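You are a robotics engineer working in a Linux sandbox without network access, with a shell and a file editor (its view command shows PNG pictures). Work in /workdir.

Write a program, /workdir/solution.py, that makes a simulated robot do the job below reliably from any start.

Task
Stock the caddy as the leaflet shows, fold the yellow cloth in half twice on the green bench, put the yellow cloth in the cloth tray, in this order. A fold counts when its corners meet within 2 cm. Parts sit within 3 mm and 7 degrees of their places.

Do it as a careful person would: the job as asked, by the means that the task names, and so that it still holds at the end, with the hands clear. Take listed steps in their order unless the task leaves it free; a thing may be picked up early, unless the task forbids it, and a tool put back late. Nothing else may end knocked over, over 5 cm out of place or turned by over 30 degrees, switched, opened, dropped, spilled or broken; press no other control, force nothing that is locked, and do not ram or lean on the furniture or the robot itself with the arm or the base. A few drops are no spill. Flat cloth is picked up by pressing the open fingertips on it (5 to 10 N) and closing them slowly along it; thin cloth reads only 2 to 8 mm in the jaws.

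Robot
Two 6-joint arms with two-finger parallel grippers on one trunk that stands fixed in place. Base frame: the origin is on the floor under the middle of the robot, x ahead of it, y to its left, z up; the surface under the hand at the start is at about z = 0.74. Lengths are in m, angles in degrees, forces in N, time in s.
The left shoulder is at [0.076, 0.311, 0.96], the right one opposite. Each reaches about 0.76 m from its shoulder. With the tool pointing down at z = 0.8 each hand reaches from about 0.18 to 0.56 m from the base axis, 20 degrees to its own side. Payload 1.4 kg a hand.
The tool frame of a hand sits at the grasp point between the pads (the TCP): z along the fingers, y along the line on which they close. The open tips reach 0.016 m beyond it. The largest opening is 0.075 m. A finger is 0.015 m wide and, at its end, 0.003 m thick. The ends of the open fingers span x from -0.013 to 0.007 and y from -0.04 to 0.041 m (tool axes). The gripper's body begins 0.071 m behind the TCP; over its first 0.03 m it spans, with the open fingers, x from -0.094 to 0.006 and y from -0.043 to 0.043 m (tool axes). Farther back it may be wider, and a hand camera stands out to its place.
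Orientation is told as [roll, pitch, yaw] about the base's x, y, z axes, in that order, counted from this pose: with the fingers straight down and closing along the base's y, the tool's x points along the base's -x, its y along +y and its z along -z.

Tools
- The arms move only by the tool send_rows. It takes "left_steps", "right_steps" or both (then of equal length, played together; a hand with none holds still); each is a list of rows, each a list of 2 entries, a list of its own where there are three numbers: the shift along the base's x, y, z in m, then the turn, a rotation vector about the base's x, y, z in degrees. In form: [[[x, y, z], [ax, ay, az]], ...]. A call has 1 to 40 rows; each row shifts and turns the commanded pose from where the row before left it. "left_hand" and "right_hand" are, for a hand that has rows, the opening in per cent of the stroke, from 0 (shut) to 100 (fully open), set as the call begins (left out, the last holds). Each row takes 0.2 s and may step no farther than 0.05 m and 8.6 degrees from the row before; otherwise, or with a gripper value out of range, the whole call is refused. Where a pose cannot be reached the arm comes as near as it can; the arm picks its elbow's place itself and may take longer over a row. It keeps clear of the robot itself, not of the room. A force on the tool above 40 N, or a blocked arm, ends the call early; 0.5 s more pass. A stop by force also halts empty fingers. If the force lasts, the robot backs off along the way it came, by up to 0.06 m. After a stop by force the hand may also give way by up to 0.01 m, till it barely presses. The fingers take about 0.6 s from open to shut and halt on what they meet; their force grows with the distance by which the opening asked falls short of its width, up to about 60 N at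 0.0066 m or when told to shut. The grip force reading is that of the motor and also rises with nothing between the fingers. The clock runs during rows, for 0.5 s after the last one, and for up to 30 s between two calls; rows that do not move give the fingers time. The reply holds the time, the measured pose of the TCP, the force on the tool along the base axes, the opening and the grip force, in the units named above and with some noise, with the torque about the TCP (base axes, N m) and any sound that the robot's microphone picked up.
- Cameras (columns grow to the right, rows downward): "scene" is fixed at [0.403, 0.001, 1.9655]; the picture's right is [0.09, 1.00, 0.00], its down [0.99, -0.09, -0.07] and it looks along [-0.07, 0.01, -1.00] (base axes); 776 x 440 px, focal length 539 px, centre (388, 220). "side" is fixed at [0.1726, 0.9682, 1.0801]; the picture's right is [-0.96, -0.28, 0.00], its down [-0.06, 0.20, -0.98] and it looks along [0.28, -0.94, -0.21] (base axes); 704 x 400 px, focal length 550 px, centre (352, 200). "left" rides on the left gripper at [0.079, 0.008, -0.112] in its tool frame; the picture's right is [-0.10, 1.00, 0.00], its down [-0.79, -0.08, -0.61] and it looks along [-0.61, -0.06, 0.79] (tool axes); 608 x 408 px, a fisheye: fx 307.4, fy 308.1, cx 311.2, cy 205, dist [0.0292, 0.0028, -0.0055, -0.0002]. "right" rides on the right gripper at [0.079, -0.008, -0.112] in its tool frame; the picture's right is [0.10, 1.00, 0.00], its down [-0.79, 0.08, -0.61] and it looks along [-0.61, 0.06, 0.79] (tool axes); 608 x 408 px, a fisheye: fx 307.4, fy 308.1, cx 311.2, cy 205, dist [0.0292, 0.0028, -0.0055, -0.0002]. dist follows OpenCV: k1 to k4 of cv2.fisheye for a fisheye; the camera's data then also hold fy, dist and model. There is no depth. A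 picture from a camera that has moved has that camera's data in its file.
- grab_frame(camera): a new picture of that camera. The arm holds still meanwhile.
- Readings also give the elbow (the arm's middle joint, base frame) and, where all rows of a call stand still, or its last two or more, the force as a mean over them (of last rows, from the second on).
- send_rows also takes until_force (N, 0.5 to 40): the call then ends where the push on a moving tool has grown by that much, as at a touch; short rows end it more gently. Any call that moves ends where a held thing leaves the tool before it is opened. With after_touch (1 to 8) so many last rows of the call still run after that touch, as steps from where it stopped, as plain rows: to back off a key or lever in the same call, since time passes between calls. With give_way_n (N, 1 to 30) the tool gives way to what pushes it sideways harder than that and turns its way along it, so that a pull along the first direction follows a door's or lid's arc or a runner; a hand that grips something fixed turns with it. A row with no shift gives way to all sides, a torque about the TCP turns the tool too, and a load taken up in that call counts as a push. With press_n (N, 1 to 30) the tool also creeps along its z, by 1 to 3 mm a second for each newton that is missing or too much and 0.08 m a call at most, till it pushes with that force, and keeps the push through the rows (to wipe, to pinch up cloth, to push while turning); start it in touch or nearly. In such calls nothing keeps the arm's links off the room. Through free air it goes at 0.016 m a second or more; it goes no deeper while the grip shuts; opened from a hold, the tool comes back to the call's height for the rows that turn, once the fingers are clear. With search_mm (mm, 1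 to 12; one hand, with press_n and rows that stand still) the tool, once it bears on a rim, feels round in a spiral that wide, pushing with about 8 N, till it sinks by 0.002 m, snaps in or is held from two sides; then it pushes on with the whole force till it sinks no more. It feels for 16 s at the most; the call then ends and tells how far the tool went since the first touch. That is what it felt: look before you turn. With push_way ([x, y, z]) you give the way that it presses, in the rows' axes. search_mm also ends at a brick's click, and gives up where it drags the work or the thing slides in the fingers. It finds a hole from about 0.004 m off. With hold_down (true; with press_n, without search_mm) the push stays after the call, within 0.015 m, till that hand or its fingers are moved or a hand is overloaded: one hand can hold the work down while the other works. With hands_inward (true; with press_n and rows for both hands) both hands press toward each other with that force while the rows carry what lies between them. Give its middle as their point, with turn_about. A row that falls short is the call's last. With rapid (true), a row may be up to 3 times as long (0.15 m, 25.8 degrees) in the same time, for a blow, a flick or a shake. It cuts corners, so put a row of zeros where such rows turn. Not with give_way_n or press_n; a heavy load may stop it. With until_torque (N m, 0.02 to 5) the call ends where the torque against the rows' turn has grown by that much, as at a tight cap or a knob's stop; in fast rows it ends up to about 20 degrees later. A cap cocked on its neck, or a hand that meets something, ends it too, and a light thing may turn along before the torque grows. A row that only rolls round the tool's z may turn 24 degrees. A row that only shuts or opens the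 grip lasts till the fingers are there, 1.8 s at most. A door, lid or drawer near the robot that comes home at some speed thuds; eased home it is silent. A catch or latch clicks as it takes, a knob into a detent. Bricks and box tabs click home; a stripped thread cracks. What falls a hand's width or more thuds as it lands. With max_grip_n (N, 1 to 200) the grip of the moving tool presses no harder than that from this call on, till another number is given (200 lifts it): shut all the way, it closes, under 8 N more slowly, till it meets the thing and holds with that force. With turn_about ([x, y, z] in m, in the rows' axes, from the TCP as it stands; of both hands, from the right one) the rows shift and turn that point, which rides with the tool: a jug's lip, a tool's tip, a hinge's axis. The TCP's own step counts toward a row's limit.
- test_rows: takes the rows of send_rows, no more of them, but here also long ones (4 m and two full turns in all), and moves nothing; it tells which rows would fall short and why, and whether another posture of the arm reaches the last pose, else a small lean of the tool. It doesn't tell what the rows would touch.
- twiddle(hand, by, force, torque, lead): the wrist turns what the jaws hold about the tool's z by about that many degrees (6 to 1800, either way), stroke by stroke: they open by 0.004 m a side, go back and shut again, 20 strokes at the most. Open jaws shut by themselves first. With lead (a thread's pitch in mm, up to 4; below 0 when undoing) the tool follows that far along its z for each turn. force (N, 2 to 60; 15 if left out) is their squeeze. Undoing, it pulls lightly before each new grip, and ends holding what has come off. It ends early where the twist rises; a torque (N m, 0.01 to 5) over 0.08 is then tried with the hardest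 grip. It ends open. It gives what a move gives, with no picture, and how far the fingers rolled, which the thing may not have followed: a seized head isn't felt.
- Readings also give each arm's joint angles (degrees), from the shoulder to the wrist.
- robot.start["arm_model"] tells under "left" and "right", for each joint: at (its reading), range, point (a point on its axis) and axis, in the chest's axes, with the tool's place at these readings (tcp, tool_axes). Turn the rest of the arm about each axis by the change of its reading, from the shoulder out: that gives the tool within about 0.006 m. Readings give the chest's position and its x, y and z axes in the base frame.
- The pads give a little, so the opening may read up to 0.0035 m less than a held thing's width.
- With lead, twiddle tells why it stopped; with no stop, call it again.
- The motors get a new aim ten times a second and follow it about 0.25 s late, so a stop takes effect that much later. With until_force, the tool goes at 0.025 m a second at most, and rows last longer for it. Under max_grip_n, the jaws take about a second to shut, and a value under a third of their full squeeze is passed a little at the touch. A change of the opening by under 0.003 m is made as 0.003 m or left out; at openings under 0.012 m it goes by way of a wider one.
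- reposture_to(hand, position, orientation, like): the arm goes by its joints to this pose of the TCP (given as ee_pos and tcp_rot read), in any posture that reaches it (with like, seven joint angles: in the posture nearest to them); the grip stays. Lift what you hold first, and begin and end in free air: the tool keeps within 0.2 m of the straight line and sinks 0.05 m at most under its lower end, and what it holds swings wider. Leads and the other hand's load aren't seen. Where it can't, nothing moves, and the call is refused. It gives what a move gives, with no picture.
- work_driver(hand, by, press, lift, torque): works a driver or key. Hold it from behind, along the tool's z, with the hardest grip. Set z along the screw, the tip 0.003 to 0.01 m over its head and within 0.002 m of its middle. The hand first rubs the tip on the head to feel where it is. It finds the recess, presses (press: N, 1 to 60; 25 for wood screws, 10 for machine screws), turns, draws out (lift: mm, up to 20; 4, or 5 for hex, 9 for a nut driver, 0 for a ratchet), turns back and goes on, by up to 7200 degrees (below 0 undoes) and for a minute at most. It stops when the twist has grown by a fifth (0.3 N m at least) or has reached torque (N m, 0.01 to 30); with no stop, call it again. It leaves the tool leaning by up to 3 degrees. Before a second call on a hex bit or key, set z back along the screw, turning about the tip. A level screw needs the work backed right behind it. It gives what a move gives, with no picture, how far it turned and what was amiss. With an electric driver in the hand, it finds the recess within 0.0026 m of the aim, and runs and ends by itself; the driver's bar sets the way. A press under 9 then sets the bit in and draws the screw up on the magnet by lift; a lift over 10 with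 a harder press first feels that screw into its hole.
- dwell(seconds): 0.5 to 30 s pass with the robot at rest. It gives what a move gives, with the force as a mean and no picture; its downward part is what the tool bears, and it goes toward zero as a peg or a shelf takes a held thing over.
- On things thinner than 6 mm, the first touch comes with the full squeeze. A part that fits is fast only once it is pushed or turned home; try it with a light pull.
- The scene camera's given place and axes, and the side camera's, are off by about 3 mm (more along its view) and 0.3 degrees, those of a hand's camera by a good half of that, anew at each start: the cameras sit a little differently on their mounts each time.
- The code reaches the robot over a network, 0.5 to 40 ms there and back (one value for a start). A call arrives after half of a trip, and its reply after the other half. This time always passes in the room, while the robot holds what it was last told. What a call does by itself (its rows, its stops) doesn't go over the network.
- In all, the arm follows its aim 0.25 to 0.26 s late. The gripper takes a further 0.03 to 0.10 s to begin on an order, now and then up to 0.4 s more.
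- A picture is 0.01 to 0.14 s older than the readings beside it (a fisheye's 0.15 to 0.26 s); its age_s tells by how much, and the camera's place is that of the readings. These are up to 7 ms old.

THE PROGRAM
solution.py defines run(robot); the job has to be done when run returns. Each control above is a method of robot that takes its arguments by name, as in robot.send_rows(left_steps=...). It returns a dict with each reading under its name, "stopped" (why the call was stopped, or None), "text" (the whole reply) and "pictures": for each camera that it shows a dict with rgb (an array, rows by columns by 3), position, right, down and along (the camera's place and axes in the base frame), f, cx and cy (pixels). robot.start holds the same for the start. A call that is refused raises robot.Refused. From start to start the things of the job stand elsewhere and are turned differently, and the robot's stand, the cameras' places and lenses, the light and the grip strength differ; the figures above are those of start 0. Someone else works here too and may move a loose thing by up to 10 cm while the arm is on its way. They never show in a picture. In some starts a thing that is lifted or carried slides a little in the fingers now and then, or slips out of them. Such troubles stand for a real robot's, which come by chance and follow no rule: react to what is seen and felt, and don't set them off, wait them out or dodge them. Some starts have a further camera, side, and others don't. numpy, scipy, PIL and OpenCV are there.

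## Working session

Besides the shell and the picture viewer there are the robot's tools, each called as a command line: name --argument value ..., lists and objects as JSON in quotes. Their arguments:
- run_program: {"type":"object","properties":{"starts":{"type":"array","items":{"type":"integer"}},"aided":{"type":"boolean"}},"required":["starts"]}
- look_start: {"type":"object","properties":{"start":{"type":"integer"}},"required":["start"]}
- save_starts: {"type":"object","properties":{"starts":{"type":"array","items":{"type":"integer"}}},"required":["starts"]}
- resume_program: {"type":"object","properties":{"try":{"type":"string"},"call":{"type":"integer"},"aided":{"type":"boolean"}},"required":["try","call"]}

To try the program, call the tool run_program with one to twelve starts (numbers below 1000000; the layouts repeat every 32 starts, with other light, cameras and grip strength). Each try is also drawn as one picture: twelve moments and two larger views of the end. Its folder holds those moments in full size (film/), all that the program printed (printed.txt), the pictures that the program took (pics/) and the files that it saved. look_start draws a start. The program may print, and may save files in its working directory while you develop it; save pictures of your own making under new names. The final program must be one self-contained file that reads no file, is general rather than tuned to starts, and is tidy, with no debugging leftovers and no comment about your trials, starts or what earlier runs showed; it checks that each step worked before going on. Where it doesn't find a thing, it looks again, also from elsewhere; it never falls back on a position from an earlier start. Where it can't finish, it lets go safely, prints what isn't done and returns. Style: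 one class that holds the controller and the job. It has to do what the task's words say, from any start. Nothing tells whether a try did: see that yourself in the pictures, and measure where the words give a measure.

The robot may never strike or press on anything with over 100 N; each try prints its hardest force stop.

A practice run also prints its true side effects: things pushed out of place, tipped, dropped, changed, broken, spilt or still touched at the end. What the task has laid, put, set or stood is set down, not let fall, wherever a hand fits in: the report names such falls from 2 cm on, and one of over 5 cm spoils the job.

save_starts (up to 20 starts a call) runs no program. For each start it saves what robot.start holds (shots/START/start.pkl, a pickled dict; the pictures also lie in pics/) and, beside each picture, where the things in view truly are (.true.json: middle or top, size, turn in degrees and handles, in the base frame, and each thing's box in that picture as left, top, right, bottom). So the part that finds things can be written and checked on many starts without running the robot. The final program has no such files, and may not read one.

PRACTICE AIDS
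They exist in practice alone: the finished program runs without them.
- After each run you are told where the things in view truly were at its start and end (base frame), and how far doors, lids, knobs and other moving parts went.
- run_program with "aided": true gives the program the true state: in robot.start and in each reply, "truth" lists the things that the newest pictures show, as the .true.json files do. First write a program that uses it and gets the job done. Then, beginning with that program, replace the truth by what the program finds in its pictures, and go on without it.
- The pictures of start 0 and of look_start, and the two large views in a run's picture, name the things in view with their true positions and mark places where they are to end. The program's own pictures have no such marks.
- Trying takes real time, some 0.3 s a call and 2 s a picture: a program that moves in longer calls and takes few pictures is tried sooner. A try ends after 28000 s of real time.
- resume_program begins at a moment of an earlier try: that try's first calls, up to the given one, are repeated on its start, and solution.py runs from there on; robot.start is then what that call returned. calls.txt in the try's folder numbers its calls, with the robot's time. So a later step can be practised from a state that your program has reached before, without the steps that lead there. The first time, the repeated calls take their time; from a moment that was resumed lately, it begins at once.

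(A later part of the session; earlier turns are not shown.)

```bash
cd /workdir/src; cat c_core.py
```

```text
# ---------------------------------------------------------------- the job

# Standard deviations of an arm's errors: joint offsets, play, sag for each m of lever,
# what wanders with the posture, and the twist of the camera on its mount.
ARM_DOUBT = np.array([[1.6 * DEG] * 6, [0.15 * DEG] * 5 + [0.4 * DEG], [0.01 * DEG] + [2.5 * DEG] * 2 + [6 * DEG] * 3,
                      [0.2 * DEG] * 6, [1.5 * MM] * 3 + [0.2 * DEG] * 3])
USUAL_PLAY = np.array([0.25, 0.1, 0.15, 0.15, 0.2, 0.3]) * DEG
SCENE_DOUBT = np.array([3 * MM, 3 * MM, 6 * MM] + [0.3 * DEG] * 3)
HAND_WEIGHT_AT = np.array([-0.035, 0.0, -0.1])
SHEET = 0.296
TIP = np.array([0.006, 0.0, FINGER_TIP])
SIDE = {"left": 1, "right": -1}
WORK_PLACE = np.array([0.42, -0.04])
# By the number of folds made: how high the cloth's corners stand in mm, and where in its frame the hands press to slide it.
CORNER_HEIGHTS = ((2, 2, 2, 2), (10, 10, 4, 4), (14, 14, 9, 9))
PRESS_SPOTS = (((-0.08, 0.11, 0), (-0.08, -0.11, 0)), ((-0.105, 0.03, 0), (0.105, -0.025, 0)))
P = dict(lean=0.6, pace=0.004, entry=((4.5, 18, 1), (4.5, 6, 1), (4, -2, 1), (-3, -4.5, 1), (-4, -7, 0.85), (-3.5, -10, 0.4), (-1.5, -13, 0)),
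         swing=1.0, still=0.1, size=0.06, bar=0.08, pad=0.001, w=(0.046, 0.046), f=(10, 12), g=(5, 5, 15), firm=(200, 200), pull=(3.5, 3.5), stretch=(0.008, 0.006), tent=((0.016, 0.016), (0.02, 0.027)), lift=((0.005, 0.005), (0.004, 0.007)), redo=0, least=(0.0008, 0.002),
         low=0.008, hang=0.16, sweep=(0.08, 0.08, 0.06), roll=(45, 45), spot=-0.10, spread=(0.03, 0.03),
         inset=((0.014, 0.014), (0.015, 0.024)), tilts=(((15, 22, 30, 38),) * 2, ((35,), (35,))), slide=(6, 6, 6), rel=0.025,
         scoop=8, over=0.006, deep=0.034, roll3=(30, 15), rub=4, arm=0.105, past=0.016, high=0.05, span=0.06, tow=0.012)
SOCKET_PLAY = 1.35 * MM
STILL = [[0.0] * 3] * 2
# Grasps as (the fingers' tilt against the item's axis in degrees, how far the TCP stays off that axis in mm).
UPRIGHT_GRASPS = [(tilt, 0) for tilt in (10, 0, 16, 22, 28, 32, 36, 40, 44, 48, 54)]
LYING_GRASPS = [(tilt, back) for back in (2, 6, 10, 14) for tilt in (58, 64, -50, -56, 90, -90)]


class Job:
    """Moves the arms, keeps track of the things, and does the steps of the job.

    A step that goes wrong raises RuntimeError; the loop round it looks again and tries anew.
    """

    def __init__(self, robot):
        self.robot = robot
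        sizes = {"scene": 6, **dict.fromkeys(HANDS, ARM_DOUBT.size), **dict.fromkeys(KINDS, 6), "cloth": 12}
        ends = np.cumsum(list(sizes.values()))
        self.slot = {name: slice(end - size, end) for (name, size), end in zip(sizes.items(), ends)}
        self.errors = np.zeros(ends[-1])
        self.doubt = np.diag(np.r_[SCENE_DOUBT, ARM_DOUBT.ravel(), ARM_DOUBT.ravel(), np.zeros(6 * len(KINDS) + 12)] ** 2)
        pictures = robot.start["pictures"]
        self.scene_pose = camera_pose(pictures["scene"])
        self.tone = dict.fromkeys(("scene", *HANDS), np.array([-0.2, -0.18, 4.6], np.float32))
        self.arms, self.things, self.leaflet, self.view, self.overview = {}, {}, None, None, None
        self.setbacks, self.bad_grasps = dict.fromkeys(ITEMS, 0), []
        self.cloth, self.cloth_yaw, self.folds, self.ground = None, 0.0, 0, TABLE
        for hand in HANDS:
            tool = read_tool(robot.start, hand)
            q = inverse(hand, tool)
            self.arms[hand] = Bag(q=q, aim=tool, way=np.zeros(6), slack=np.zeros(6), opening=STROKE,
                                  mount=inv(tool) @ camera_pose(pictures[hand]))
            self.errors[self.slot[hand]].reshape(5, 6)[1] = USUAL_PLAY
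            self.note_joints(hand, q)

    # ---- where things are

    def link_error(self, hand, errors, slack, lever):
        offset, play, sag, wander, _ = errors[self.slot[hand]].reshape(5, 6)
        return offset - play * slack + sag * lever + wander

    def joints(self, hand, errors=None):
        """The true joint angles of an arm."""
        arm = self.arms[hand]
        return arm.q + self.link_error(hand, self.errors if errors is None else errors, arm.slack, arm.lever)

    def frame(self, name, errors=None):
        """The true pose of a hand's tool or of a thing; None is the base."""
        errors = self.errors if errors is None else errors
        if name is None:
            return np.eye(4)
        if name in HANDS:
            return forward(name, self.joints(name, errors))
        thing = self.things[name]
        return self.frame(thing.parent, errors) @ thing.local @ nudge(errors[self.slot[name]])

    def eye(self, camera, errors=None):
        errors = self.errors if errors is None else errors
        mounted = self.scene_pose if camera == "scene" else self.frame(camera, errors) @ self.arms[camera].mount
        return mounted @ nudge(errors[self.slot[camera]][-6:])

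    def sensitivity(self, function, *names):
        """How the pose that function makes of the errors twists with each one that bears on the names."""
        columns, names = set(), list(names)
        for name in filter(None, names):
            columns.update(range(len(self.errors))[self.slot[name]])
            names += [self.things[name].parent] if name in self.things else []
        now, matrix = function(self.errors), np.zeros((6, len(self.errors)))
        for column in columns:
            step = inv(now) @ function(self.errors + 1e-6 * (np.arange(len(self.errors)) == column))
            matrix[:, column] = step[[0, 1, 2, 2, 0, 1], [3, 3, 3, 1, 2, 0]] / 1e-6
        return matrix

    def enter(self, name, parent, frame, doubt):
        """Starts afresh on a thing that is at about this pose."""
        slot = self.slot[name]
        self.things[name] = Bag(parent=parent, local=inv(self.frame(parent)) @ frame, squash=np.eye(4))
        self.errors[slot] = self.doubt[slot] = self.doubt[:, slot] = 0
        self.doubt[slot, slot] = doubt

    def loosen(self, name, doubt):
        self.doubt[self.slot[name], self.slot[name]] += doubt

    def bodies(self, *but):
        return [(KINDS[name], self.frame(name)) for name in self.things if name not in but]

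    def children(self, parent):
        return [name for name, thing in self.things.items() if thing.parent == parent]

    # ---- looking

    def fit(self, name, frame, extra):
        """Fits a thing to the newest picture, starting from a pose that is in further doubt by extra."""
        def relative(errors):
            return inv(self.eye(view.camera, errors)) @ self.frame(name, errors)

        kind, view, thing = KINDS[name], self.view, self.things[name]
        thing.local, self.errors[self.slot[name]] = thing.local @ nudge(self.errors[self.slot[name]]), 0
        view.pose = self.eye(view.camera)
        sight = apply(inv(frame), view.pose[:3, 3]) - kind.middle
        if norm(project(view, apply(frame, kind.middle)) - view.centre) > 420 or view.camera in HANDS and norm(sight) > 0.42:
            return None
        matrix = self.sensitivity(relative, view.camera, name)
        blur = 0.3 * norm(sight) / view.focal[0]
        flaw = np.diag([blur ** 2] * 3 + [(blur / kind.reach) ** 2] * 3)
        flaw[:3, :3] += np.outer(sight, sight) * (2 * blur / kind.reach + P["size"] * (thing.parent == "left")) ** 2
        prior = matrix @ self.doubt @ matrix.T + extra + flaw
        fit = register(view, kind, frame @ thing.squash, prior, self.bodies(name))
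        return fit and Bag(**vars(fit), start=frame, extra=extra, matrix=matrix, prior=prior, flaw=flaw, relative=relative)

    def accept(self, name, fit):
        """Learns from a fit if it convinces."""
        thing = self.things[name]
        if not convincing(fit, 0.2 if thing.parent == "left" else 0.33) or fit.surprise > 6:
            self.view.missed |= {name} if fit and fit.share > 0.3 else set()
            return
        thing.local = inv(self.frame(thing.parent)) @ fit.start
        self.loosen(name, fit.extra)
        gain, found = self.doubt @ fit.matrix.T @ inv(fit.prior), fit.relative(self.errors) @ nudge(fit.twist)
        self.errors += gain @ fit.twist
        self.errors += gain @ (difference(fit.relative(self.errors), found) - fit.flaw @ inv(fit.prior) @ fit.twist)
        self.doubt -= gain @ (fit.prior - fit.covariance) @ gain.T
        self.doubt = (self.doubt + self.doubt.T) / 2
        self.view.seen[name], self.view.pose = fit, self.eye(self.view.camera)

    def learn(self, miss, noise, *names):
        """Learns that a length, which miss makes of the errors, is about zero. False if that cannot be."""
        slope = self.sensitivity(lambda errors: pose((miss(errors), 0, 0)), *names)[0]
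        spread = slope @ self.doubt @ slope + noise ** 2
        if miss(self.errors) ** 2 > 16 * spread:
            return False
        gain = self.doubt @ slope / spread
        self.errors -= gain * miss(self.errors)
        self.doubt -= np.outer(gain, gain) * spread
        return True

    def take_picture(self, camera):
        """Takes a picture. One from a hand is older than its readings, so it is taken anew while the arm still sways."""
        for _ in range(4):
            picture = self.robot.grab_frame(camera=camera)["pictures"][camera]
            if camera not in HANDS:
                break
            before, tool = forward(camera, self.arms[camera].q), camera_pose(picture) @ inv(self.arms[camera].mount)
            self.note_joints(camera, inverse(camera, tool))
            if norm((tool - before)[:3, 3]) < 1.5 * MM:
                break
            self.note_reply(self.robot.dwell(seconds=0.5))
        view = self.view = view_of(picture, self.tone[camera])
        self.tone[camera], view.pose, view.camera, view.seen, view.missed = view.tone, self.eye(camera), camera, {}, set()
        hulls = [self.leaflet] if camera == "scene" and self.leaflet is not None else []
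        for hand, arm in self.arms.items():
            if hand == camera:
                view.shade = 0.8
                own = hand_hulls(arm.gap)
                hulls += [apply(self.frame(hand), hull) for hull in own[:1] + own[len(HAND_BOXES):]]
            else:
                hulls += arm_hulls(hand, self.joints(hand), arm.gap)
        mask_out(view, hulls)

    def look(self, camera):
        """Takes a picture and measures the known things in it. Gives the names of those seen."""
        self.take_picture(camera)
        for name in KINDS:
            if name in self.children(camera):
                self.measure_held(name)
            elif name in self.things and self.things[name].parent != "left" and (name != "tray" or camera == "scene"):
                self.measure(name)
        return set(self.view.seen)

    def measure(self, name):
        frame = self.frame(name)
        self.accept(name, self.fit(name, frame, resting_doubt(frame, 0.25 * MM, 0.1 * DEG, tipping=0)))

    def held(self, name):
        """The left tool's pose in the frame of an item."""
        return inv(self.frame(name)) @ self.frame("left")

    def sliding_doubt(self, name, slide, swing):
        """The covariance of the twist of a held item that may have slid down the pads and swung between them."""
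        grasp, up = self.held(name), self.frame(name)[2, :3]
        hinges = grasp[:3, 1] * swing, np.cross(grasp[:3, 1], UP) * swing * 0.1 * ITEMS[name].round
        twists = np.array([np.r_[slide * way, 0, 0, 0] for way in (up, 0.15 * np.cross(up, grasp[:3, 1]), 0.05 * grasp[:3, 1])]
                          + [np.r_[np.cross(grasp[:3, 3], hinge), hinge] for hinge in hinges])
        return twists.T @ twists

    def measure_held(self, name):
        """Measures the item in the left hand. It counts as slid or, after a touch, as swung only if that fits clearly better."""
        def merit(fit):
            return (fit.edges + fit.quality) / 2 if fit and fit.surprise < 6 else 0

        frame, tool, thing = self.frame(name), self.frame("left"), self.things[name]
        best = self.fit(name, frame, self.sliding_doubt(name, P["still"] * MM, P["still"] * DEG))
        bar = max(merit(best) + P["bar"], 0.75 * thing.quality)
        if merit(best) < (thing.quality - 0.03 if thing.quality else 0.58):
            guesses = [(drop, 0, self.sliding_doubt(name, 4 * MM, 1.5 * DEG)) for drop in (0, 9, 18, 28, 40)]
            guesses += [(0, swing, self.sliding_doubt(name, MM, 6 * DEG)) for swing in (8, -8, 16, -16, 26, -26) if thing.touched]
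            for drop, swing, doubt in guesses:
                fit = self.fit(name, shifted(tool @ pose(rotation=rot_y(swing * DEG)) @ inv(tool) @ frame, -drop * MM * UP), doubt)
                if convincing(fit, 0.2) and merit(fit) - 0.002 * (drop + abs(swing)) > bar:
                    self.say("SLID", drop, swing, fit.twist * (1000, 1000, 1000, 57, 57, 57), "%.2f %.2f %.2f" % (thing.quality, merit(best), merit(fit)))
                    best, bar = fit, merit(fit) - 0.002 * (drop + abs(swing))
        self.accept(name, best)
        if name in self.view.seen:
            thing.quality = max(thing.quality, merit(best))

    def find(self, name, within=None, lying=False, better_than=0.0):
        """Searches the newest picture for a thing on the bench: everywhere, or within a distance of its last place."""
        step = (8 if name in ("caddy", "tray") else 5) * MM
        if within is not None:
            places = apply(self.frame(name), KINDS[name].middle)[:2] + lattice(*[np.arange(-within, within, step)] * 2)
        else:
            places = lattice(np.arange(0.18, 0.82, step), np.arange(-0.78 if name == "tray" else -0.2, 0.75, step))
        if self.leaflet is not None:
            foot = (self.leaflet[1] - self.leaflet[0])[:2]
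            along, behind = ((places - self.leaflet[:2, :2].mean(0)) @ rot_z(bearing(foot))[:2, :2]).T
            places = places[(behind < -0.01) | (abs(along) > norm(foot) / 2 + 0.02)]
        fit = detect(self.view, KINDS[name], places, self.bodies(name, *self.children(name)), lying)
        if fit is None or fit.quality < better_than:
            return False
        yaw = 0 if KINDS[name].round and not lying else 5 * DEG
        self.enter(name, None, fit.pose, resting_doubt(fit.pose, 10 * MM, yaw))
        self.measure(name)
        return True

    # ---- moving

    def note_joints(self, hand, q, turned_at=None):
        """Takes in a new reading of the motors; turned_at is where each one last set out in its present way."""
        arm, wander = self.arms[hand], self.slot[hand].start + 18 + np.arange(6)
        play = np.maximum(self.errors[self.slot[hand]][6:12], 0.1 * DEG)
        since, slack = turned_at or (arm.q, arm.slack)
        kept = np.exp(-norm(q - arm.q) / (30 * DEG))
        self.errors[wander] *= kept
        self.doubt[wander] *= kept
        self.doubt[:, wander] *= kept
        self.doubt[wander, wander] += (1 - kept ** 2) * ARM_DOUBT[3] ** 2 + (0.05 * DEG) ** 2
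        arm.q, arm.slack = q, np.clip(slack + (q - since) / play, -1, 1)
        arm.lever = -levers(hand, q, HAND_WEIGHT_AT)[:, 2]
        arm.gap = getattr(arm, "gap", STROKE)

    def note_reply(self, reply, turned_at=None):
        for hand, arm in self.arms.items():
            self.note_joints(hand, inverse(hand, read_tool(reply, hand)), (turned_at or {}).get(hand))
            arm.gap, arm.force = reply[hand + "_finger_gap"], np.array(reply[hand + "_ft_force"])

    def take_aim(self, hand):
        """Makes the commanded pose, which is unknown at first and after a stop, the present one."""
        arm = self.arms[hand]
        arm.aim = forward(hand, arm.q)
        angles = Rotation.from_matrix(arm.aim[:3, :3] @ FINGERS_DOWN).as_euler("xyz", degrees=True)
        try:
            self.note_reply(self.robot.reposture_to(hand=hand, position=arm.aim[:3, 3].tolist(), orientation=angles.tolist()))
        except self.robot.Refused:
            pass

    def send(self, rows, turned_at=None, fumbling=False, **options):
        """Plays rows, given for each hand. A call that ends early is a setback, unless fumbling fingers just lose touch."""
        for first in range(0, len(next(iter(rows.values()))), 40):
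            reply = self.robot.send_rows(**{hand + "_steps": steps[first:first + 40] for hand, steps in rows.items()},
                                         **options)
            short = np.array(re.findall(r"short by ([\d.]+) m and ([\d.]+) degrees", reply["text"]), float)
            if reply["stopped"] or "out of reach" in reply["text"]:
                self.note_reply(reply)
                for hand in rows:
                    self.take_aim(hand)
                if fumbling and "left the tool" in (reply["stopped"] or ""):
                    return
                if reply["stopped"] or not short.size or (short > (0.008, 6)).any():
                    raise RuntimeError(reply["stopped"] or "a pose is out of reach")
                return
        self.note_reply(reply, turned_at)

    def follow(self, paths, pace=0.04, push=None, pushing=False, settle=1, **options):
        """Moves the hands together through equally many true joint angles, by at most pace in a row, and eases them to rest.

        The commands lead the joints by their friction and play. push gives the force that each
        hand's fingertips are to bear on something at the end or, with pushing, all along.
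        """
        aims, turned_at = {}, {}
        for hand, path in paths.items():
            arm, before = self.arms[hand], self.joints(hand)
            since, slack, aims[hand] = arm.q.copy(), arm.slack.copy(), [arm.aim]
            for q in path:
                way = np.clip(arm.way + (q - before) / (0.08 * DEG), -1, 1)
                motors = q - self.link_error(hand, self.errors, way, -levers(hand, q, HAND_WEIGHT_AT)[:, 2])
                turning = (way * arm.way < 0) & (q is not path[0])
                since[turning], slack[turning] = (before - q + motors)[turning], arm.way[turning]
                arm.way, before = way, q
                lead = JOINT_LAG * way
                if push is not None and (pushing or q is path[-1]):
                    lead = lead + levers(hand, q, TIP) @ push[hand] / JOINT_STIFFNESS
                aims[hand].append(forward(hand, motors + lead))
            arm.aim, turned_at[hand] = aims[hand][-1], (since, slack)
        sweeps = np.max([abs(np.diff([inverse(hand, aim) for aim in aims[hand]], axis=0))[:, :4].max(1) for hand in paths], 0)
        rows = {hand: [] for hand in paths}
        for k, sweep in enumerate(sweeps):
            steps = {hand: row_between(aims[hand][k], aims[hand][k + 1]) for hand in paths}
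            joint_pace = min(5 * DEG + sweeps[k + 1:].sum() / 3, 10 * DEG)
            count = int(max(max(norm(shift) / pace, norm(spin) / 8, sweep / joint_pace) for shift, spin in steps.values())) + 1
            for hand, step in steps.items():
                rows[hand] += [(step / count).tolist()] * count
        self.send({hand: steps + [STILL] * settle for hand, steps in rows.items()}, turned_at, **options)

    def move(self, goals, **options):
        """Moves the hands straight to true poses."""
        count = int(max(norm(goal[:3, 3] - self.frame(hand)[:3, 3]) for hand, goal in goals.items()) / 0.03) + 1
        self.follow({hand: straight(hand, self.frame(hand), goal, count) for hand, goal in goals.items()}, **options)

    def grip(self, openings, force=200, rows=2, **options):
        for hand, opening in openings.items():
            self.arms[hand].opening = min(opening, STROKE)
        self.send({hand: [STILL] * rows for hand in openings}, max_grip_n=force, **options,
                  **{hand + "_hand": 100 * self.arms[hand].opening / STROKE for hand in openings})

    def obstacles(self, *but):
        """Points on everything that stands on the bench."""
        points = [apply(self.frame(name), KINDS[name].points) for name, thing in self.things.items()
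                  if name not in but and thing.parent not in HANDS]
        if self.leaflet is not None:
            points += [midpoints(low, high, 0.02) for low, high in
                       zip(np.linspace(*self.leaflet[:2], 22), np.linspace(*self.leaflet[2:], 22))]
        return np.concatenate(points + [np.zeros((1, 3))])

    def room(self, hand, tool, obstacles):
        """The clearance of a hand, and of what it carries, at a pose."""
        near = obstacles[norm(obstacles - tool[:3, 3], axis=1) < 0.22]
        gaps = [hand_distance(apply(inv(tool), near), self.arms[hand].gap).min(initial=1),
                apply(tool, hand_corners(self.arms[hand].gap))[:, 2].min() - TABLE]
        for name in self.children(hand):
            carried = tool @ inv(self.frame(hand)) @ self.frame(name)
            gaps += [distance(KINDS[name].shape, apply(inv(carried), near)).min(initial=1),
                     apply(carried, KINDS[name].points)[:, 2].min() - TABLE]
        return min(gaps)

    def way_to(self, hand, goal):
        """Joint angles up from here, across as low as is clear of the things, and down to the goal."""
        start, obstacles, best = self.frame(hand), self.obstacles(), None
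        for height in np.arange(min(start[2, 3], goal[2, 3]), 1.06, 0.02):
            ends = [shifted(end, max(height - end[2, 3], 0) * UP) for end in (start, goal)]
            first, last = (inverse(hand, end) for end in ends)
            across = np.linspace(first, last, int(abs(last - first).max() / (5 * DEG)) + 2)
            tools = [forward(hand, q) for q in across]
            spare = min(min(self.room(hand, tool, obstacles) - 0.022, body_margin(hand, tool) + 0.005) for tool in tools)
            if best is None or spare > best[0]:
                rise = straight(hand, start, ends[0]) if height > start[2, 3] else []
                descent = straight(hand, ends[1], goal) if height > goal[2, 3] else []
                best = spare, rise + list(across[1:]) + descent
            if spare > 0:
                break
        return best[1]

    def travel(self, goals):
        """Takes the hands to true poses over everything that stands in between."""
        paths = {hand: self.way_to(hand, goal) for hand, goal in goals.items()}
        count = max(len(path) for path in paths.values())
        self.follow({hand: path + [path[-1].copy() for _ in range(count - len(path))] for hand, path in paths.items()})

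    def park(self, *hands):
        """Draws the hands back beside the shoulders: out of the scene camera's way, yet clear of the wall on the right."""
        headings = {"left": 80 * DEG, "right": -52 * DEG}
        self.travel({hand: pose(SHOULDER[hand] + 0.23 * heading_vector(headings[hand]) + 0.02 * UP,
                                leaning(headings[hand], 10 * DEG)) for hand in hands})

    def peer(self, hand, place, side=0.0):
        """Looks at a place on the bench from above, with the fingers just beyond it and out of the way."""
        toward = place - SHOULDER[hand]
        tilt, short = (np.interp(norm(toward[:2]), (0.42, 0.62), span) for span in ((10 * DEG, 30 * DEG), (0.03, 0.12)))
        heading = bearing(toward) + side
        position = SHOULDER[hand] + np.clip(norm(toward[:2]) - short, 0.25, 0.55) * heading_vector(heading) - 0.04 * UP
        self.travel({hand: pose(position, leaning(heading, tilt))})
        return self.look(hand)
```

```bash
cd /workdir/src; cat e_cloth.py | head -240
```

```text
    # ---- seeing the cloth
    # Its corners are numbered anticlockwise, and edge k runs from corner k to the next. Edge 0 is the newest fold;
    # of the flat cloth, the edge on the right. The cloth's frame lies in its middle, with its x along edge 0.

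    def corners(self, errors=None):
        return self.cloth + (self.errors if errors is None else errors)[self.slot["cloth"]].reshape(4, 3)

    def place_cloth(self, corners, doubt):
        """Starts afresh on corners that are about here."""
        slot, self.cloth = self.slot["cloth"], corners
        self.errors[slot] = self.doubt[slot] = self.doubt[:, slot] = 0
        self.doubt[slot, slot] = np.diag([doubt ** 2, doubt ** 2, 0] * 4)

    @staticmethod
    def edge_frame(corners, edge, corner):
        """A frame at one of an edge's corners, with its x pointing off the cloth."""
        return pose(corners[corner], rot_z(bearing(corners[(edge + 1) % 4] - corners[edge]) - np.pi / 2))

    def cloth_frame(self, corners):
        """The cloth's frame, whose y is the line of the next fold, and half of its spans."""
        right, left = corners[:2].mean(0), corners[2:].mean(0)
        across = unit((left - right) * (1, 1, 0) if self.folds != 1 else np.cross(UP, corners[2] - corners[3]))
        half = np.array([norm(corners[2] - corners[3]), (left - right) @ across]) / 2
        return pose(np.r_[(left - half[1] * across)[:2], TABLE], rot_z(bearing(across) - np.pi / 2)), half

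    def cloth_outline(self):
        """The points of the cloth's outline that are in clear view in the newest picture, and their normals."""
        mask_out(self.view, [apply(frame, lattice(*np.c_[-kind.half, kind.half], (0, kind.height))) for kind, frame in self.bodies("tray")])
        patch = cloth_patch(self.view)
        return np.zeros((2, 0, 3)) if patch is None else (patch.rim[patch.free], patch.normals[patch.free])

    def sight_cloth(self):
        """Learns from the cloth's outline near its corners in the newest picture. Gives the (corner, edge) pairs seen."""
        def offsets(errors, rays):
            eye = self.eye(camera, errors)
            rays = rays @ eye[:3, :3].T
            points = eye[:3, 3] + rays * (level - eye[2, 3]) / rays[..., 2:]
            return apply(inv(self.edge_frame(self.corners(errors), edge, corner)), points)

        camera, seen, (points, normals) = self.view.camera, set(), self.cloth_outline()
        rays = apply(inv(self.view.pose), points)
        for span, corner, way in itertools.product(((0.045, 0.09), (0.006, 0.045)), range(4), (1, -1)):
            edge = (corner - (way < 0)) % 4
            frame, thickness = self.edge_frame(self.corners(), edge, corner), self.cloth[corner, 2] - self.ground
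            beyond, _, above = apply(inv(frame), self.view.pose[:3, 3])
            level = self.ground + (thickness if beyond < 0 else 0.5 * MM)
            out, along, _ = offsets(self.errors, rays).T
            piece = np.flatnonzero((normals @ frame[:3, 0] > 0.85) & (way * along > span[0]) & (way * along < span[1]) & (abs(out) < 0.07))
            if len(piece) < 6:
                continue
            piece = piece[abs(out[piece] - np.sort(out[piece])[len(piece) // 2]) < 4 * MM]
            ray = rays[piece].mean(0)
            noise = 0.3 * thickness * (1 + abs(beyond) / above) + 0.04 * abs(along[piece].mean()) + 0.5 * norm(ray) / self.view.focal[0]
            if len(piece) >= 6 and self.learn(lambda errors: offsets(errors, ray)[0], noise, camera, "cloth"):
                seen.add((corner, edge))
        self.say("SIGHT", camera, len(seen), *(self.corners()[:, :2] * 1000))
        return seen

    def survey_cloth(self):
        for _ in range(3):
            self.look_from_above()
            patch = cloth_patch(self.view)
            if patch is not None:
                options = [np.roll(corners_of(patch), k, 0) for k in range(4)]
                corners = min(options, key=lambda option: abs(wrap(bearing(option[1] - option[0]) - self.cloth_yaw)))
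                self.place_cloth(corners + np.outer(self.ground - TABLE + MM * np.array(CORNER_HEIGHTS[self.folds]), UP), 0.02)
                self.sight_cloth()
                return self.corners()
        raise RuntimeError("the cloth is nowhere to be seen")

    # ---- planning the cloth's moves

    def bench_cost(self):
        """A function that tells how badly the cloth would lie on a rectangle, given by its frame and half its spans."""
        floor, things = room_map(self.overview, "bench", "yellow"), cKDTree(self.obstacles()[:, :2])

        def cost(frame, half):
            points = apply(frame, lattice(*np.linspace(-half, half, 11).T, [0]))
            room = min(floor(points).min() + 0.015, things.query(points[:, :2])[0].min())
            return (max(0.02 - room, 0) / 0.008) ** 2

        return cost

    @staticmethod
    def between(start, end, share):
        return pose(start[:3, 3] + share * (end - start)[:3, 3], blend(start, end, share)[:3, :3])

    @staticmethod
    def fingertips(place, heading, tilt, roll=0.0):
        """The tool's pose with the tips of its leaning fingers at a place."""
        return pose(place, leaning(heading, tilt) @ rot_z(-roll)) @ pose(-TIP)

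    @staticmethod
    def course_strain(hand, tools, obstacles, opening=0.04):
        """The mean strain of poses near the bench. To press there, an arm must be neither stretched nor close to the body."""
        strain = 0
        for tool in tools:
            spare = body_margin(hand, tool) - 0.012, inverse(hand, tool)[2] - JOINT_LOW[2]
            if min(spare) <= 0 or strain == np.inf:
                return np.inf
            strain += strain_of(hand, shifted(tool, 8 * MM * UP), opening, obstacles) + (0.01 / spare[0]) ** 2 + (14 * DEG / spare[1]) ** 2
        return strain / len(tools)

    def fold_grasp(self, hand, tilt, half_width):
        """A tool's pose in the fold's frame: at one end of the fold, leaning in along it, and closing across it."""
        return self.fingertips((0, SIDE[hand] * (half_width - P["inset"][self.folds][hand == "right"]), 0), -SIDE[hand] * np.pi / 2, tilt)

    @staticmethod
    def laying(end, sweep, roll):
        """A fold's poses from hanging to lying at end, with the cloth trailing along its x.

        The hanging edge is first swept along the bench, which draws all layers taut.
        """
        heights = np.r_[P["hang"], 0.147, 0.135, np.linspace(0.122, P["low"], 7)]
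        trails = np.interp(heights, (P["low"], 0.122, 0.147), (0, 0.11, 0.11 + sweep))
        return [end @ pose((trail, 0, height), rot_y(-roll * (1 - 2 * height))) for trail, height in zip(trails, heights)]

    def plan_fold(self, fold, half, cost, obstacles):
        """The easiest way to pinch the cloth along the fold and lay it down near by."""
        ends, best = [], Bag(strain=np.inf)
        for back, aside in itertools.product(np.arange(0, 0.19, 0.02), np.arange(-0.04, 0.05, 0.02)):
            end = fold @ pose((-back, aside, 0))
            lying = end @ pose((SHEET / 4, 0, 0))
            ends.append((cost(lying, np.array([SHEET / 4 + 0.01, half[1]])) + (norm(lying[:2, 3] - WORK_PLACE) / 0.08) ** 2, end))
        pinching = {hand: {tilt * DEG: k / 4 + self.course_strain(hand, [fold @ self.fold_grasp(hand, tilt * DEG, half[1])], obstacles)
                           for k, tilt in enumerate(P["tilts"][self.folds][hand == "right"])} for hand in HANDS}
        least = sum(min(strains.values()) for strains in pinching.values())
        for strain, end in sorted(ends, key=lambda option: option[0])[:16]:
            if strain + least >= best.strain:
                break
            tilts, laying = {}, self.laying(end, P["sweep"][self.folds], P["roll"][self.folds] * DEG)
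            for hand in HANDS:
                strains = {tilt: first + self.course_strain(hand, [frame @ self.fold_grasp(hand, tilt, half[1]) for frame in laying[::9]], obstacles, 0.02)
                           for tilt, first in pinching[hand].items() if first < np.inf}
                tilts[hand] = min(strains, key=strains.get)
                strain += strains[tilts[hand]]
            if strain < best.strain:
                best = Bag(strain=strain, tilts=tilts, end=end, laying=laying)
        best.strain += cost(fold, half)
        return best

    def plan_slide(self, start, half, cost, obstacles):
        """The best way to slide the cloth, under two pressing hands, to where it is easy to fold."""
        ends, best = [], Bag(strain=np.inf)
        for x, y, yaw in itertools.product(np.arange(-0.06, 0.07, 0.02), np.arange(-0.1, 0.11, 0.02), (-20, -10, 0, 10, 20)):
            end = pose((*(WORK_PLACE + (x, y)), TABLE), rot_z(yaw * DEG))
            effort = norm(difference(start, end) / (0.2, 0.2, 1, 1, 1, 1.5)) ** 2 + 0.2 * cost(self.between(start, end, 0.6), half)
            ends.append((effort + cost(end, half) + (np.hypot(x, y) / 0.08) ** 2 + (yaw / 20) ** 2, effort, end))
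        spots = np.array(PRESS_SPOTS[1] if self.folds else ((P["spot"], 0.11, 0), (P["spot"], -0.11, 0)))
        spots = spots * (-1 if self.folds and start[1, 0] > 0.3 else 1, 1, 1)
        for _, strain, end in sorted(ends, key=lambda option: option[0])[:20]:
            strain += self.plan_fold(end, half, cost, obstacles).strain
            if strain >= best.strain:
                continue
            shares, options = np.linspace(0, 1, 9), {hand: [] for hand in HANDS}
            for hand, spot in zip(HANDS, spots):
                places = [apply(self.between(start, end, share), spot * (1 + P["spread"][self.folds] * share)) for share in shares]
                headings = np.array([bearing(place - SHOULDER[hand]) for place in places])
                rolls = difference(start, end)[5] * shares - headings
                for tilt, offset in itertools.product((10, 20, 30, 38), (0, -35, 35)):
                    tools = [self.fingertips(place, heading, tilt * DEG, roll - rolls[[0, -1]].mean() + offset * DEG)
                             for place, heading, roll in zip(places, headings, rolls)]
                    options[hand].append((self.course_strain(hand, tools[::4], obstacles, 0), tools))
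                options[hand] = sorted(options[hand], key=lambda option: option[0])[:4]
            for (first, left), (second, right) in itertools.product(*options.values()):
                total = strain + 0.3 * (first + second)
                if total < best.strain:
                    total += (0.03 / max(min(map(hands_apart, left[::2], right[::2])) - 0.015, 1e-4)) ** 2
                if total < best.strain:
                    best = Bag(strain=total, tools={"left": left, "right": right}, opening=0, end=end)
        return best

    # ---- handling the cloth

    def rise(self, hands, height=0.06):
        self.move({hand: shifted(self.frame(hand), height * UP) for hand in hands}, pace=0.02)

    def carry(self, tools, **options):
        """Moves the hands together through lists of poses."""
        self.follow({hand: [inverse(hand, tool) for tool in tools[hand]] for hand in tools}, **options)

    def close_in(self, goals):
        """Brings the hands down near to their goals, a function of the cloth's place, which they refine by looking."""
        def above(height):
            return {hand: shifted(tool, height * UP) for hand, tool in goals().items()}

        self.travel(above(0.1))
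        for height in (0.05, 0.015):
            for hand in goals():
                self.look(hand)
                self.sight_cloth()
            self.move(above(height), pace=0.02)
        for hand in goals():
            self.look(hand)
            self.sight_cloth()

    def press(self, goals, push):
        """Lowers the fingertips onto the cloth, and only then bears down on it."""
        self.carry({hand: [shifted(tool, 4 * MM * UP), tool, tool] for hand, tool in goals.items()}, pace=0.008, push=push, settle=2)

    def slide_cloth(self, slide):
        push = dict.fromkeys(slide.tools, -P["slide"][self.folds] * UP)
        self.grip(dict.fromkeys(slide.tools, slide.opening))
        self.travel({hand: shifted(tools[0], 0.04 * UP) for hand, tools in slide.tools.items()})
        self.press({hand: tools[0] for hand, tools in slide.tools.items()}, push)
        self.carry({hand: tools[1:] for hand, tools in slide.tools.items()}, pace=0.012, push=push, pushing=True)
        self.rise(slide.tools)

    def pinch(self, goals, width):
        """Presses on the cloth, draws it up between the fingers, eases off and grips it. False if a grip is too thin."""
        stage, apart = self.folds, dict.fromkeys(HANDS, P["w"][self.folds])
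        self.grip(apart)
        self.close_in(goals)
        tools, down = goals(), dict.fromkeys(HANDS, -P["f"][stage] * UP)
        self.press(tools, down)
        frame, half = self.cloth_frame(self.corners())
        tools = {hand: shifted(tools[hand], SIDE[hand] * max(width - half[1], 0) * frame[:3, 1]) for hand in HANDS}
        self.move(tools, push={hand: down[hand] + SIDE[hand] * P["pull"][stage] * frame[:3, 1] for hand in HANDS}, pace=0.006)
        self.cl("touch")
        self.grip(dict(zip(HANDS, P["tent"][stage])), force=P["g"][stage], rows=12, fumbling=True)
        self.cl("tent")
        self.move({hand: shifted(self.frame(hand), (TABLE + lift - apply(self.frame(hand), TIP)[2]) * UP)
                   for hand, lift in zip(HANDS, P["lift"][stage])}, settle=2, fumbling=True)
        self.say("RELIEF", *["%.1f" % (apply(self.frame(hand), TIP)[2] * 1000 - 740) for hand in HANDS])
        self.grip(dict.fromkeys(HANDS, 0), force=P["g"][stage], rows=5, fumbling=True)
        self.grip(dict.fromkeys(HANDS, 0), force=P["firm"][stage], fumbling=True)
        self.say("PINCH", *["%s soft 0 firm %.1f %s" % (hand, self.arms[hand].gap * 1000, self.arms[hand].force) for hand in HANDS])
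        self.cl("pinched", *(HANDS if stage else ()))
        return self.arms["left"].gap > P["least"][stage] and self.arms["right"].gap > P["least"][0] and not self.redo()

    def unpinch(self):
        """Undoes a pinch: the fingers press again and smooth the cloth out as they open."""
        self.grip(dict(zip(HANDS, P["tent"][self.folds])), rows=3)
        self.move({hand: shifted(self.frame(hand), (TABLE - apply(self.frame(hand), TIP)[2]) * UP) for hand in HANDS},
                  push=dict.fromkeys(HANDS, -P["f"][self.folds] / 2 * UP), settle=2)
        self.grip(dict.fromkeys(HANDS, P["w"][self.folds] + 4 * MM), rows=4)
        self.rise(HANDS, 0.05)
        self.cl("undone", *HANDS)
```

```bash
cd /workdir/src; cat e_cloth.py | tail -n +241; cat f_main.py
```

```text
    def make_room(self):
        """Slides the cloth to where both hands can fold it, and gives the plan for that."""
        for attempt in range(4):
            (frame, half), cost, obstacles = self.cloth_frame(self.survey_cloth()), self.bench_cost(), self.obstacles()
            self.cl("survey")
            plan = self.plan_fold(frame, half, cost, obstacles)
            self.say("HERE %.1f" % plan.strain, frame[:2, 3] * 1000, round(bearing(frame[:, 0]) / DEG), half * 2000)
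            if plan.strain < (6 if self.folds else 14) + 2 * attempt or attempt == 3:
                break
            slide = self.plan_slide(frame, half, cost, obstacles)
            if slide.strain >= plan.strain - 2:
                break
            self.say("SLIDE %.1f" % slide.strain, slide.end[:2, 3] * 1000, round(bearing(slide.end[:, 0]) / DEG))
            self.slide_cloth(slide)
            self.cloth_yaw = bearing(slide.end[:, 0])
        if plan.strain == np.inf:
            raise RuntimeError("there is no room to fold the cloth")
        self.say("PLAN %.1f" % plan.strain, plan.end[:2, 3] * 1000, [round(t / DEG) for t in plan.tilts.values()])
        return plan

    def fold(self):
        """Pinches the cloth at both ends of its midline, lifts it till both halves hang, and lays it down sideways."""
        def goals():
            frame, half = self.cloth_frame(self.corners())
            return {hand: frame @ self.fold_grasp(hand, tilt, half[1]) for hand, tilt in plan.tilts.items()}

        def take(frames, stretch, **options):
            self.carry({hand: [frame @ self.fold_grasp(hand, tilt, width + stretch) for frame in frames] for hand, tilt in plan.tilts.items()}, **options)

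        plan, stretch = self.make_room(), P["stretch"][self.folds]
        for last in (False, False, True):
            if self.pinch(goals, 0 if self.folds else SHEET / 2) or last:
                break
            self.unpinch()
            self.place_cloth(self.corners(), 6 * MM)
        fold, half = self.cloth_frame(self.corners())
        width, path = half[1] if self.folds else SHEET / 2, plan.laying
        top = shifted(fold, P["hang"] * UP)
        take([shifted(fold, 0.015 * UP)], stretch, pace=0.008)
        take([blend(fold, top, share) for share in np.linspace(0.4, 1, 5)], stretch, pace=0.025)
        take([blend(top, path[0], share) for share in np.linspace(0.125, 1, 8)], stretch, pace=0.025, settle=3)
        self.cl("lifted", *HANDS)
        take(path, stretch, pace=0.015)
        take(path[-1:], 0, pace=0.01)
        self.cl("laid", *HANDS)
        self.grip(dict.fromkeys(HANDS, P["rel"]), rows=3)
        self.move({hand: self.frame(hand) @ pose(-0.04 * UP) for hand in HANDS}, pace=0.015)
        self.rise(HANDS, 0.05)
        self.folds, self.cloth_yaw = self.folds + 1, bearing(plan.end[:, 0]) - np.pi / 2

    def spans(self):
        """Surveys the cloth and gives its two spans, the longer one first."""
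        return np.sort(2 * self.cloth_frame(self.survey_cloth())[1])[::-1]

    def fold_cloth(self):
        self.survey_cloth()
        for side in (0.25, -0.25):
            self.peer("right", self.corners().mean(0), side)
            self.sight_cloth()
        for _ in range(5):
            self.attempt(self.fold)
            spans = self.spans()
            self.say("SPANS", spans * 1000)
            self.folds = int((spans < 0.75 * SHEET).sum())
            if self.folds == 2:
                break
        if spans[0] > SHEET / 2 + 0.03:
            raise RuntimeError("its corners do not meet")

    # ---- towing the cloth into the tray

    def tow_hold(self):
        """A frame at the corner where both folds meet, with its x along the cloth's diagonal."""
        corners = self.corners() * (1, 1, 0) + TABLE * UP
        return pose(corners[1], rot_z(bearing(unit(corners[0] - corners[1]) + unit(corners[2] - corners[1]))))

    @staticmethod
    def run_up(askew):
        """How far from the tray's middle the cloth's must be, this far off its diagonal, to leave room for a finger."""
        return P["arm"] + 0.032 + TRAY.half[0] / np.cos(np.pi / 4 - abs(askew))

    @staticmethod
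    def scooping(opening, depth):
        """The place of the fingertips in a fold's frame, with one of them this far in on top of the cloth."""
        return pose((depth, 0, P["over"]), rot_y(-P["scoop"] * DEG)) @ pose((-opening / 2, 0, 0))

    def plan_towing(self, middle, obstacles):
        """The easiest way to take the fold at the back of the frame middle, and to tow the cloth straight into the tray."""
        tray, best = self.frame("tray"), Bag(strain=np.inf)
        hold, way = middle @ pose((-P["arm"], 0, 0)), (tray - middle)[:3, 3] * (1, 1, 0)
        skew, askew = wrap(bearing(-way) - bearing(middle[:, 0])), wrap(bearing(way) - bearing(tray[:, 0]) + np.pi / 4, np.pi / 2)
        if norm(way) < self.run_up(askew) - 0.012 or abs(skew) > 12 * DEG:
            return best
        start, end = apply(hold, (P["deep"], 0, 0)), middle[:3, 3] + way + (P["arm"] - P["deep"] + P["past"]) * unit(way)
        length = norm(end - start)
        gone = np.r_[0.005, 0.015, np.linspace(0.03, length - 0.03, 8), length - 0.012, length]
        heights = np.interp(gone, (0, 0.03, length - 0.03, length - 0.012, length), (0.01, P["high"], P["high"], 0.03, 0.014))
        for heading, tilt in itertools.product((np.pi / 2, -np.pi / 2), (0, 12, 24, 36)):
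            grasp = pose(-9 * MM * np.cos(tilt * DEG) * heading_vector(heading)) @ self.fingertips((0, 0, 0), heading, tilt * DEG)
            first = self.course_strain("right", [hold @ self.scooping(0.04, P["deep"]) @ grasp], obstacles)
            for k, roll in enumerate(P["roll3"]):
                strain = first + (tilt / 35) ** 2 + k
                if strain < best.strain:
                    tools = [pose(start + far * unit(end - start) + height * UP, hold[:3, :3] @ rot_z(skew * min(far / 0.06, 1))
                                  @ rot_y(-np.interp(far, (0, 0.03), (P["scoop"], roll)) * DEG)) @ grasp for far, height in zip(gone, heights)]
                    strain += self.course_strain("right", tools[::-3], obstacles, 0.02)
                if strain < best.strain:
                    best = Bag(strain=strain, grasp=grasp, tools=tools, yaw=bearing(-way),
                               info=(round(skew / DEG), round(askew / DEG), round(norm(way) * 1000), round(heading), tilt, roll))
        best.strain += (skew / (4 * DEG)) ** 2 + (askew / (16 * DEG)) ** 2
        return best

    def plan_launch(self, start, cost, obstacles):
        """The best way to slide the folded cloth, under the open right hand, to where it can be towed from."""
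        tray, half, best = self.frame("tray"), np.full(2, SHEET / 4), Bag(strain=np.inf)
        for quarter, askew in itertools.product(range(4), (0, -10, 10, -20, 20, -28, 28)):
            end = pose(np.r_[tray[:2, 3], TABLE], rot_z(bearing(tray[:, 0]) + (90 * quarter + askew + 45) * DEG))
            end = end @ pose((self.run_up(askew * DEG), 0, 0))
            frames = [self.between(start, end, share) for share in np.linspace(0, 1, 9)]
            strain = norm(difference(start, end) / (0.2, 0.2, 1, 1, 1, 1.5)) ** 2 + (askew / 16) ** 2
            costs = [cost(frame @ pose(rotation=rot_z(np.pi / 4)), half) for frame in frames[2::2]]
            strain += max(costs[:-1]) / 2 + costs[-1]
            if strain < best.strain:
                strain += self.plan_towing(end, obstacles).strain - (askew / 16) ** 2
            for heading, tilt in itertools.product(range(0, 360, 30), (5, 16, 27, 38)):
                if strain < best.strain:
                    tools = [frame @ self.fingertips(6 * MM * UP, heading * DEG, tilt * DEG) for frame in frames]
                    total = strain + 0.3 * self.course_strain("right", tools[::-2], obstacles, P["span"]) + (tilt / 40) ** 2
                    if total < best.strain:
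                        best = Bag(strain=total, tools={"right": tools}, opening=P["span"], end=end, info=(quarter, askew, heading, tilt))
        return best

    def line_up(self):
        """Slides the folded cloth to where it can be towed into the tray, and gives the plan for that."""
        for attempt in range(4):
            self.survey_cloth()
            self.cl("LAUNCH" if attempt else "FOLD2")
            middle, obstacles = self.tow_hold() @ pose((P["arm"], 0, 0)), self.obstacles()
            plan = self.plan_towing(middle, obstacles)
            self.say("HERE %.1f" % plan.strain, middle[:2, 3] * 1000, round(bearing(middle[:, 0]) / DEG))
            if plan.strain < 6 + 2 * attempt or attempt == 3:
                break
            slide = self.plan_launch(middle, self.bench_cost(), obstacles)
            if slide.strain >= plan.strain - 1:
                break
            self.say("SLIDE %.1f" % slide.strain, slide.end[:2, 3] * 1000, round(bearing(slide.end[:, 0]) / DEG), slide.info)
            self.slide_cloth(slide)
            self.cloth_yaw += bearing(slide.end[:, 0]) - bearing(middle[:, 0])
        if plan.strain == np.inf:
            raise RuntimeError("there is no way to the tray")
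        self.say("PLAN3 %.1f" % plan.strain, plan.info)
        return plan

    def scoop(self, grasp):
        """Grips the first fold: one finger stays on top of the cloth while the other slides in against the fold."""
        for depth in P["deep"] + np.array([0, 0.007, 0.014]):
            openings = np.linspace(depth + 0.016, 0.012, 5)
            self.grip({"right": openings[0]})
            self.close_in(lambda: {"right": self.tow_hold() @ self.scooping(openings[0], depth) @ grasp})
            tools = [self.tow_hold() @ self.scooping(opening, depth) @ grasp for opening in openings]
            self.press({"right": tools[0]}, {"right": -P["rub"] * UP})
            self.cl("touch", "right")
            push = {"right": P["rub"] * (0.5 * self.tow_hold()[:3, 0] - UP)}
            for tool, opening in zip(tools[1:], openings[1:]):
                self.carry({"right": [tool]}, push=push, pushing=True, fumbling=True, max_grip_n=P["g"][2], right_hand=100 * opening / STROKE)
            self.grip({"right": 0}, force=P["g"][2], rows=4, fumbling=True)
            self.grip({"right": 0}, fumbling=True)
            self.say("PINCH %.1f" % (self.arms["right"].gap * 1000))
            self.cl("pinched", "right")
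            if self.arms["right"].gap > 1.2 * MM:
                return
            self.grip({"right": 0.03})
            self.rise(["right"], 0.04)
        raise RuntimeError("the fingers do not get hold of the folded cloth")

    def tow(self):
        """Tows the folded cloth straight over the tray's rim, which keeps its layers together."""
        plan, tray = self.line_up(), self.frame("tray")
        self.scoop(plan.grasp)
        if "tray" not in self.look("scene") and self.find("tray", 0.14) and norm((self.frame("tray") - tray)[:2, 3]) > 0.015:
            raise RuntimeError("the tray has been moved")
        self.carry({"right": plan.tools}, pace=P["tow"])
        self.grip({"right": 0.03}, rows=3)
        self.move({"right": self.frame("right") @ pose(-0.04 * UP)}, pace=0.015)
        self.rise(["right"], 0.05)
        self.ground, self.cloth_yaw = TABLE + 4 * MM, plan.yaw

    def stow_cloth(self):
        if self.folds < 2:
            raise RuntimeError("it is not folded")
        if "tray" not in self.things:
            self.search_for("tray")
        for _ in range(3):
            self.attempt(self.tow)
            inside = abs(apply(inv(self.frame("tray")), self.survey_cloth())[:, :2]) - TRAY.half
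            self.cl("TRAY")
            self.say("INSIDE", inside.max() * 1000)
            if inside.mean(0).max() < 0:
                break
        if inside.max() > 0:
            raise RuntimeError("it is not wholly inside")

    # ---- the whole job

    def hands_off(self):
        """Opens both hands from the cloth and lifts them. An item in the left hand stays there."""
        for hand, arm in self.arms.items():
            if not self.children(hand):
                self.grip({hand: max(arm.gap, 0.03)}, rows=3)
            if self.frame(hand)[2, 3] < TABLE + 0.12:
                self.rise([hand])

    def attempt(self, step, *arguments):
        """Does a step. If it goes wrong, frees the hands and gives what the trouble was."""
        try:
            step(*arguments)
        except (RuntimeError, self.robot.Refused) as trouble:
            print(f"Setback: {trouble}.")
            with contextlib.suppress(RuntimeError, self.robot.Refused):
                self.hands_off()
            return trouble

    def work(self):
        for hand in HANDS:
            self.take_aim(hand)
        for title, step in (("stock the caddy", self.stock_caddy), ("fold the cloth in half twice", self.fold_cloth),
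                            ("put the cloth in its tray", self.stow_cloth)):
            trouble = self.attempt(step)
            print(f"Not done: {title}; {trouble}." if trouble else f"Done: {title}.")
        self.attempt(self.park, *HANDS)


def run(robot):
    Job(robot).work()
```

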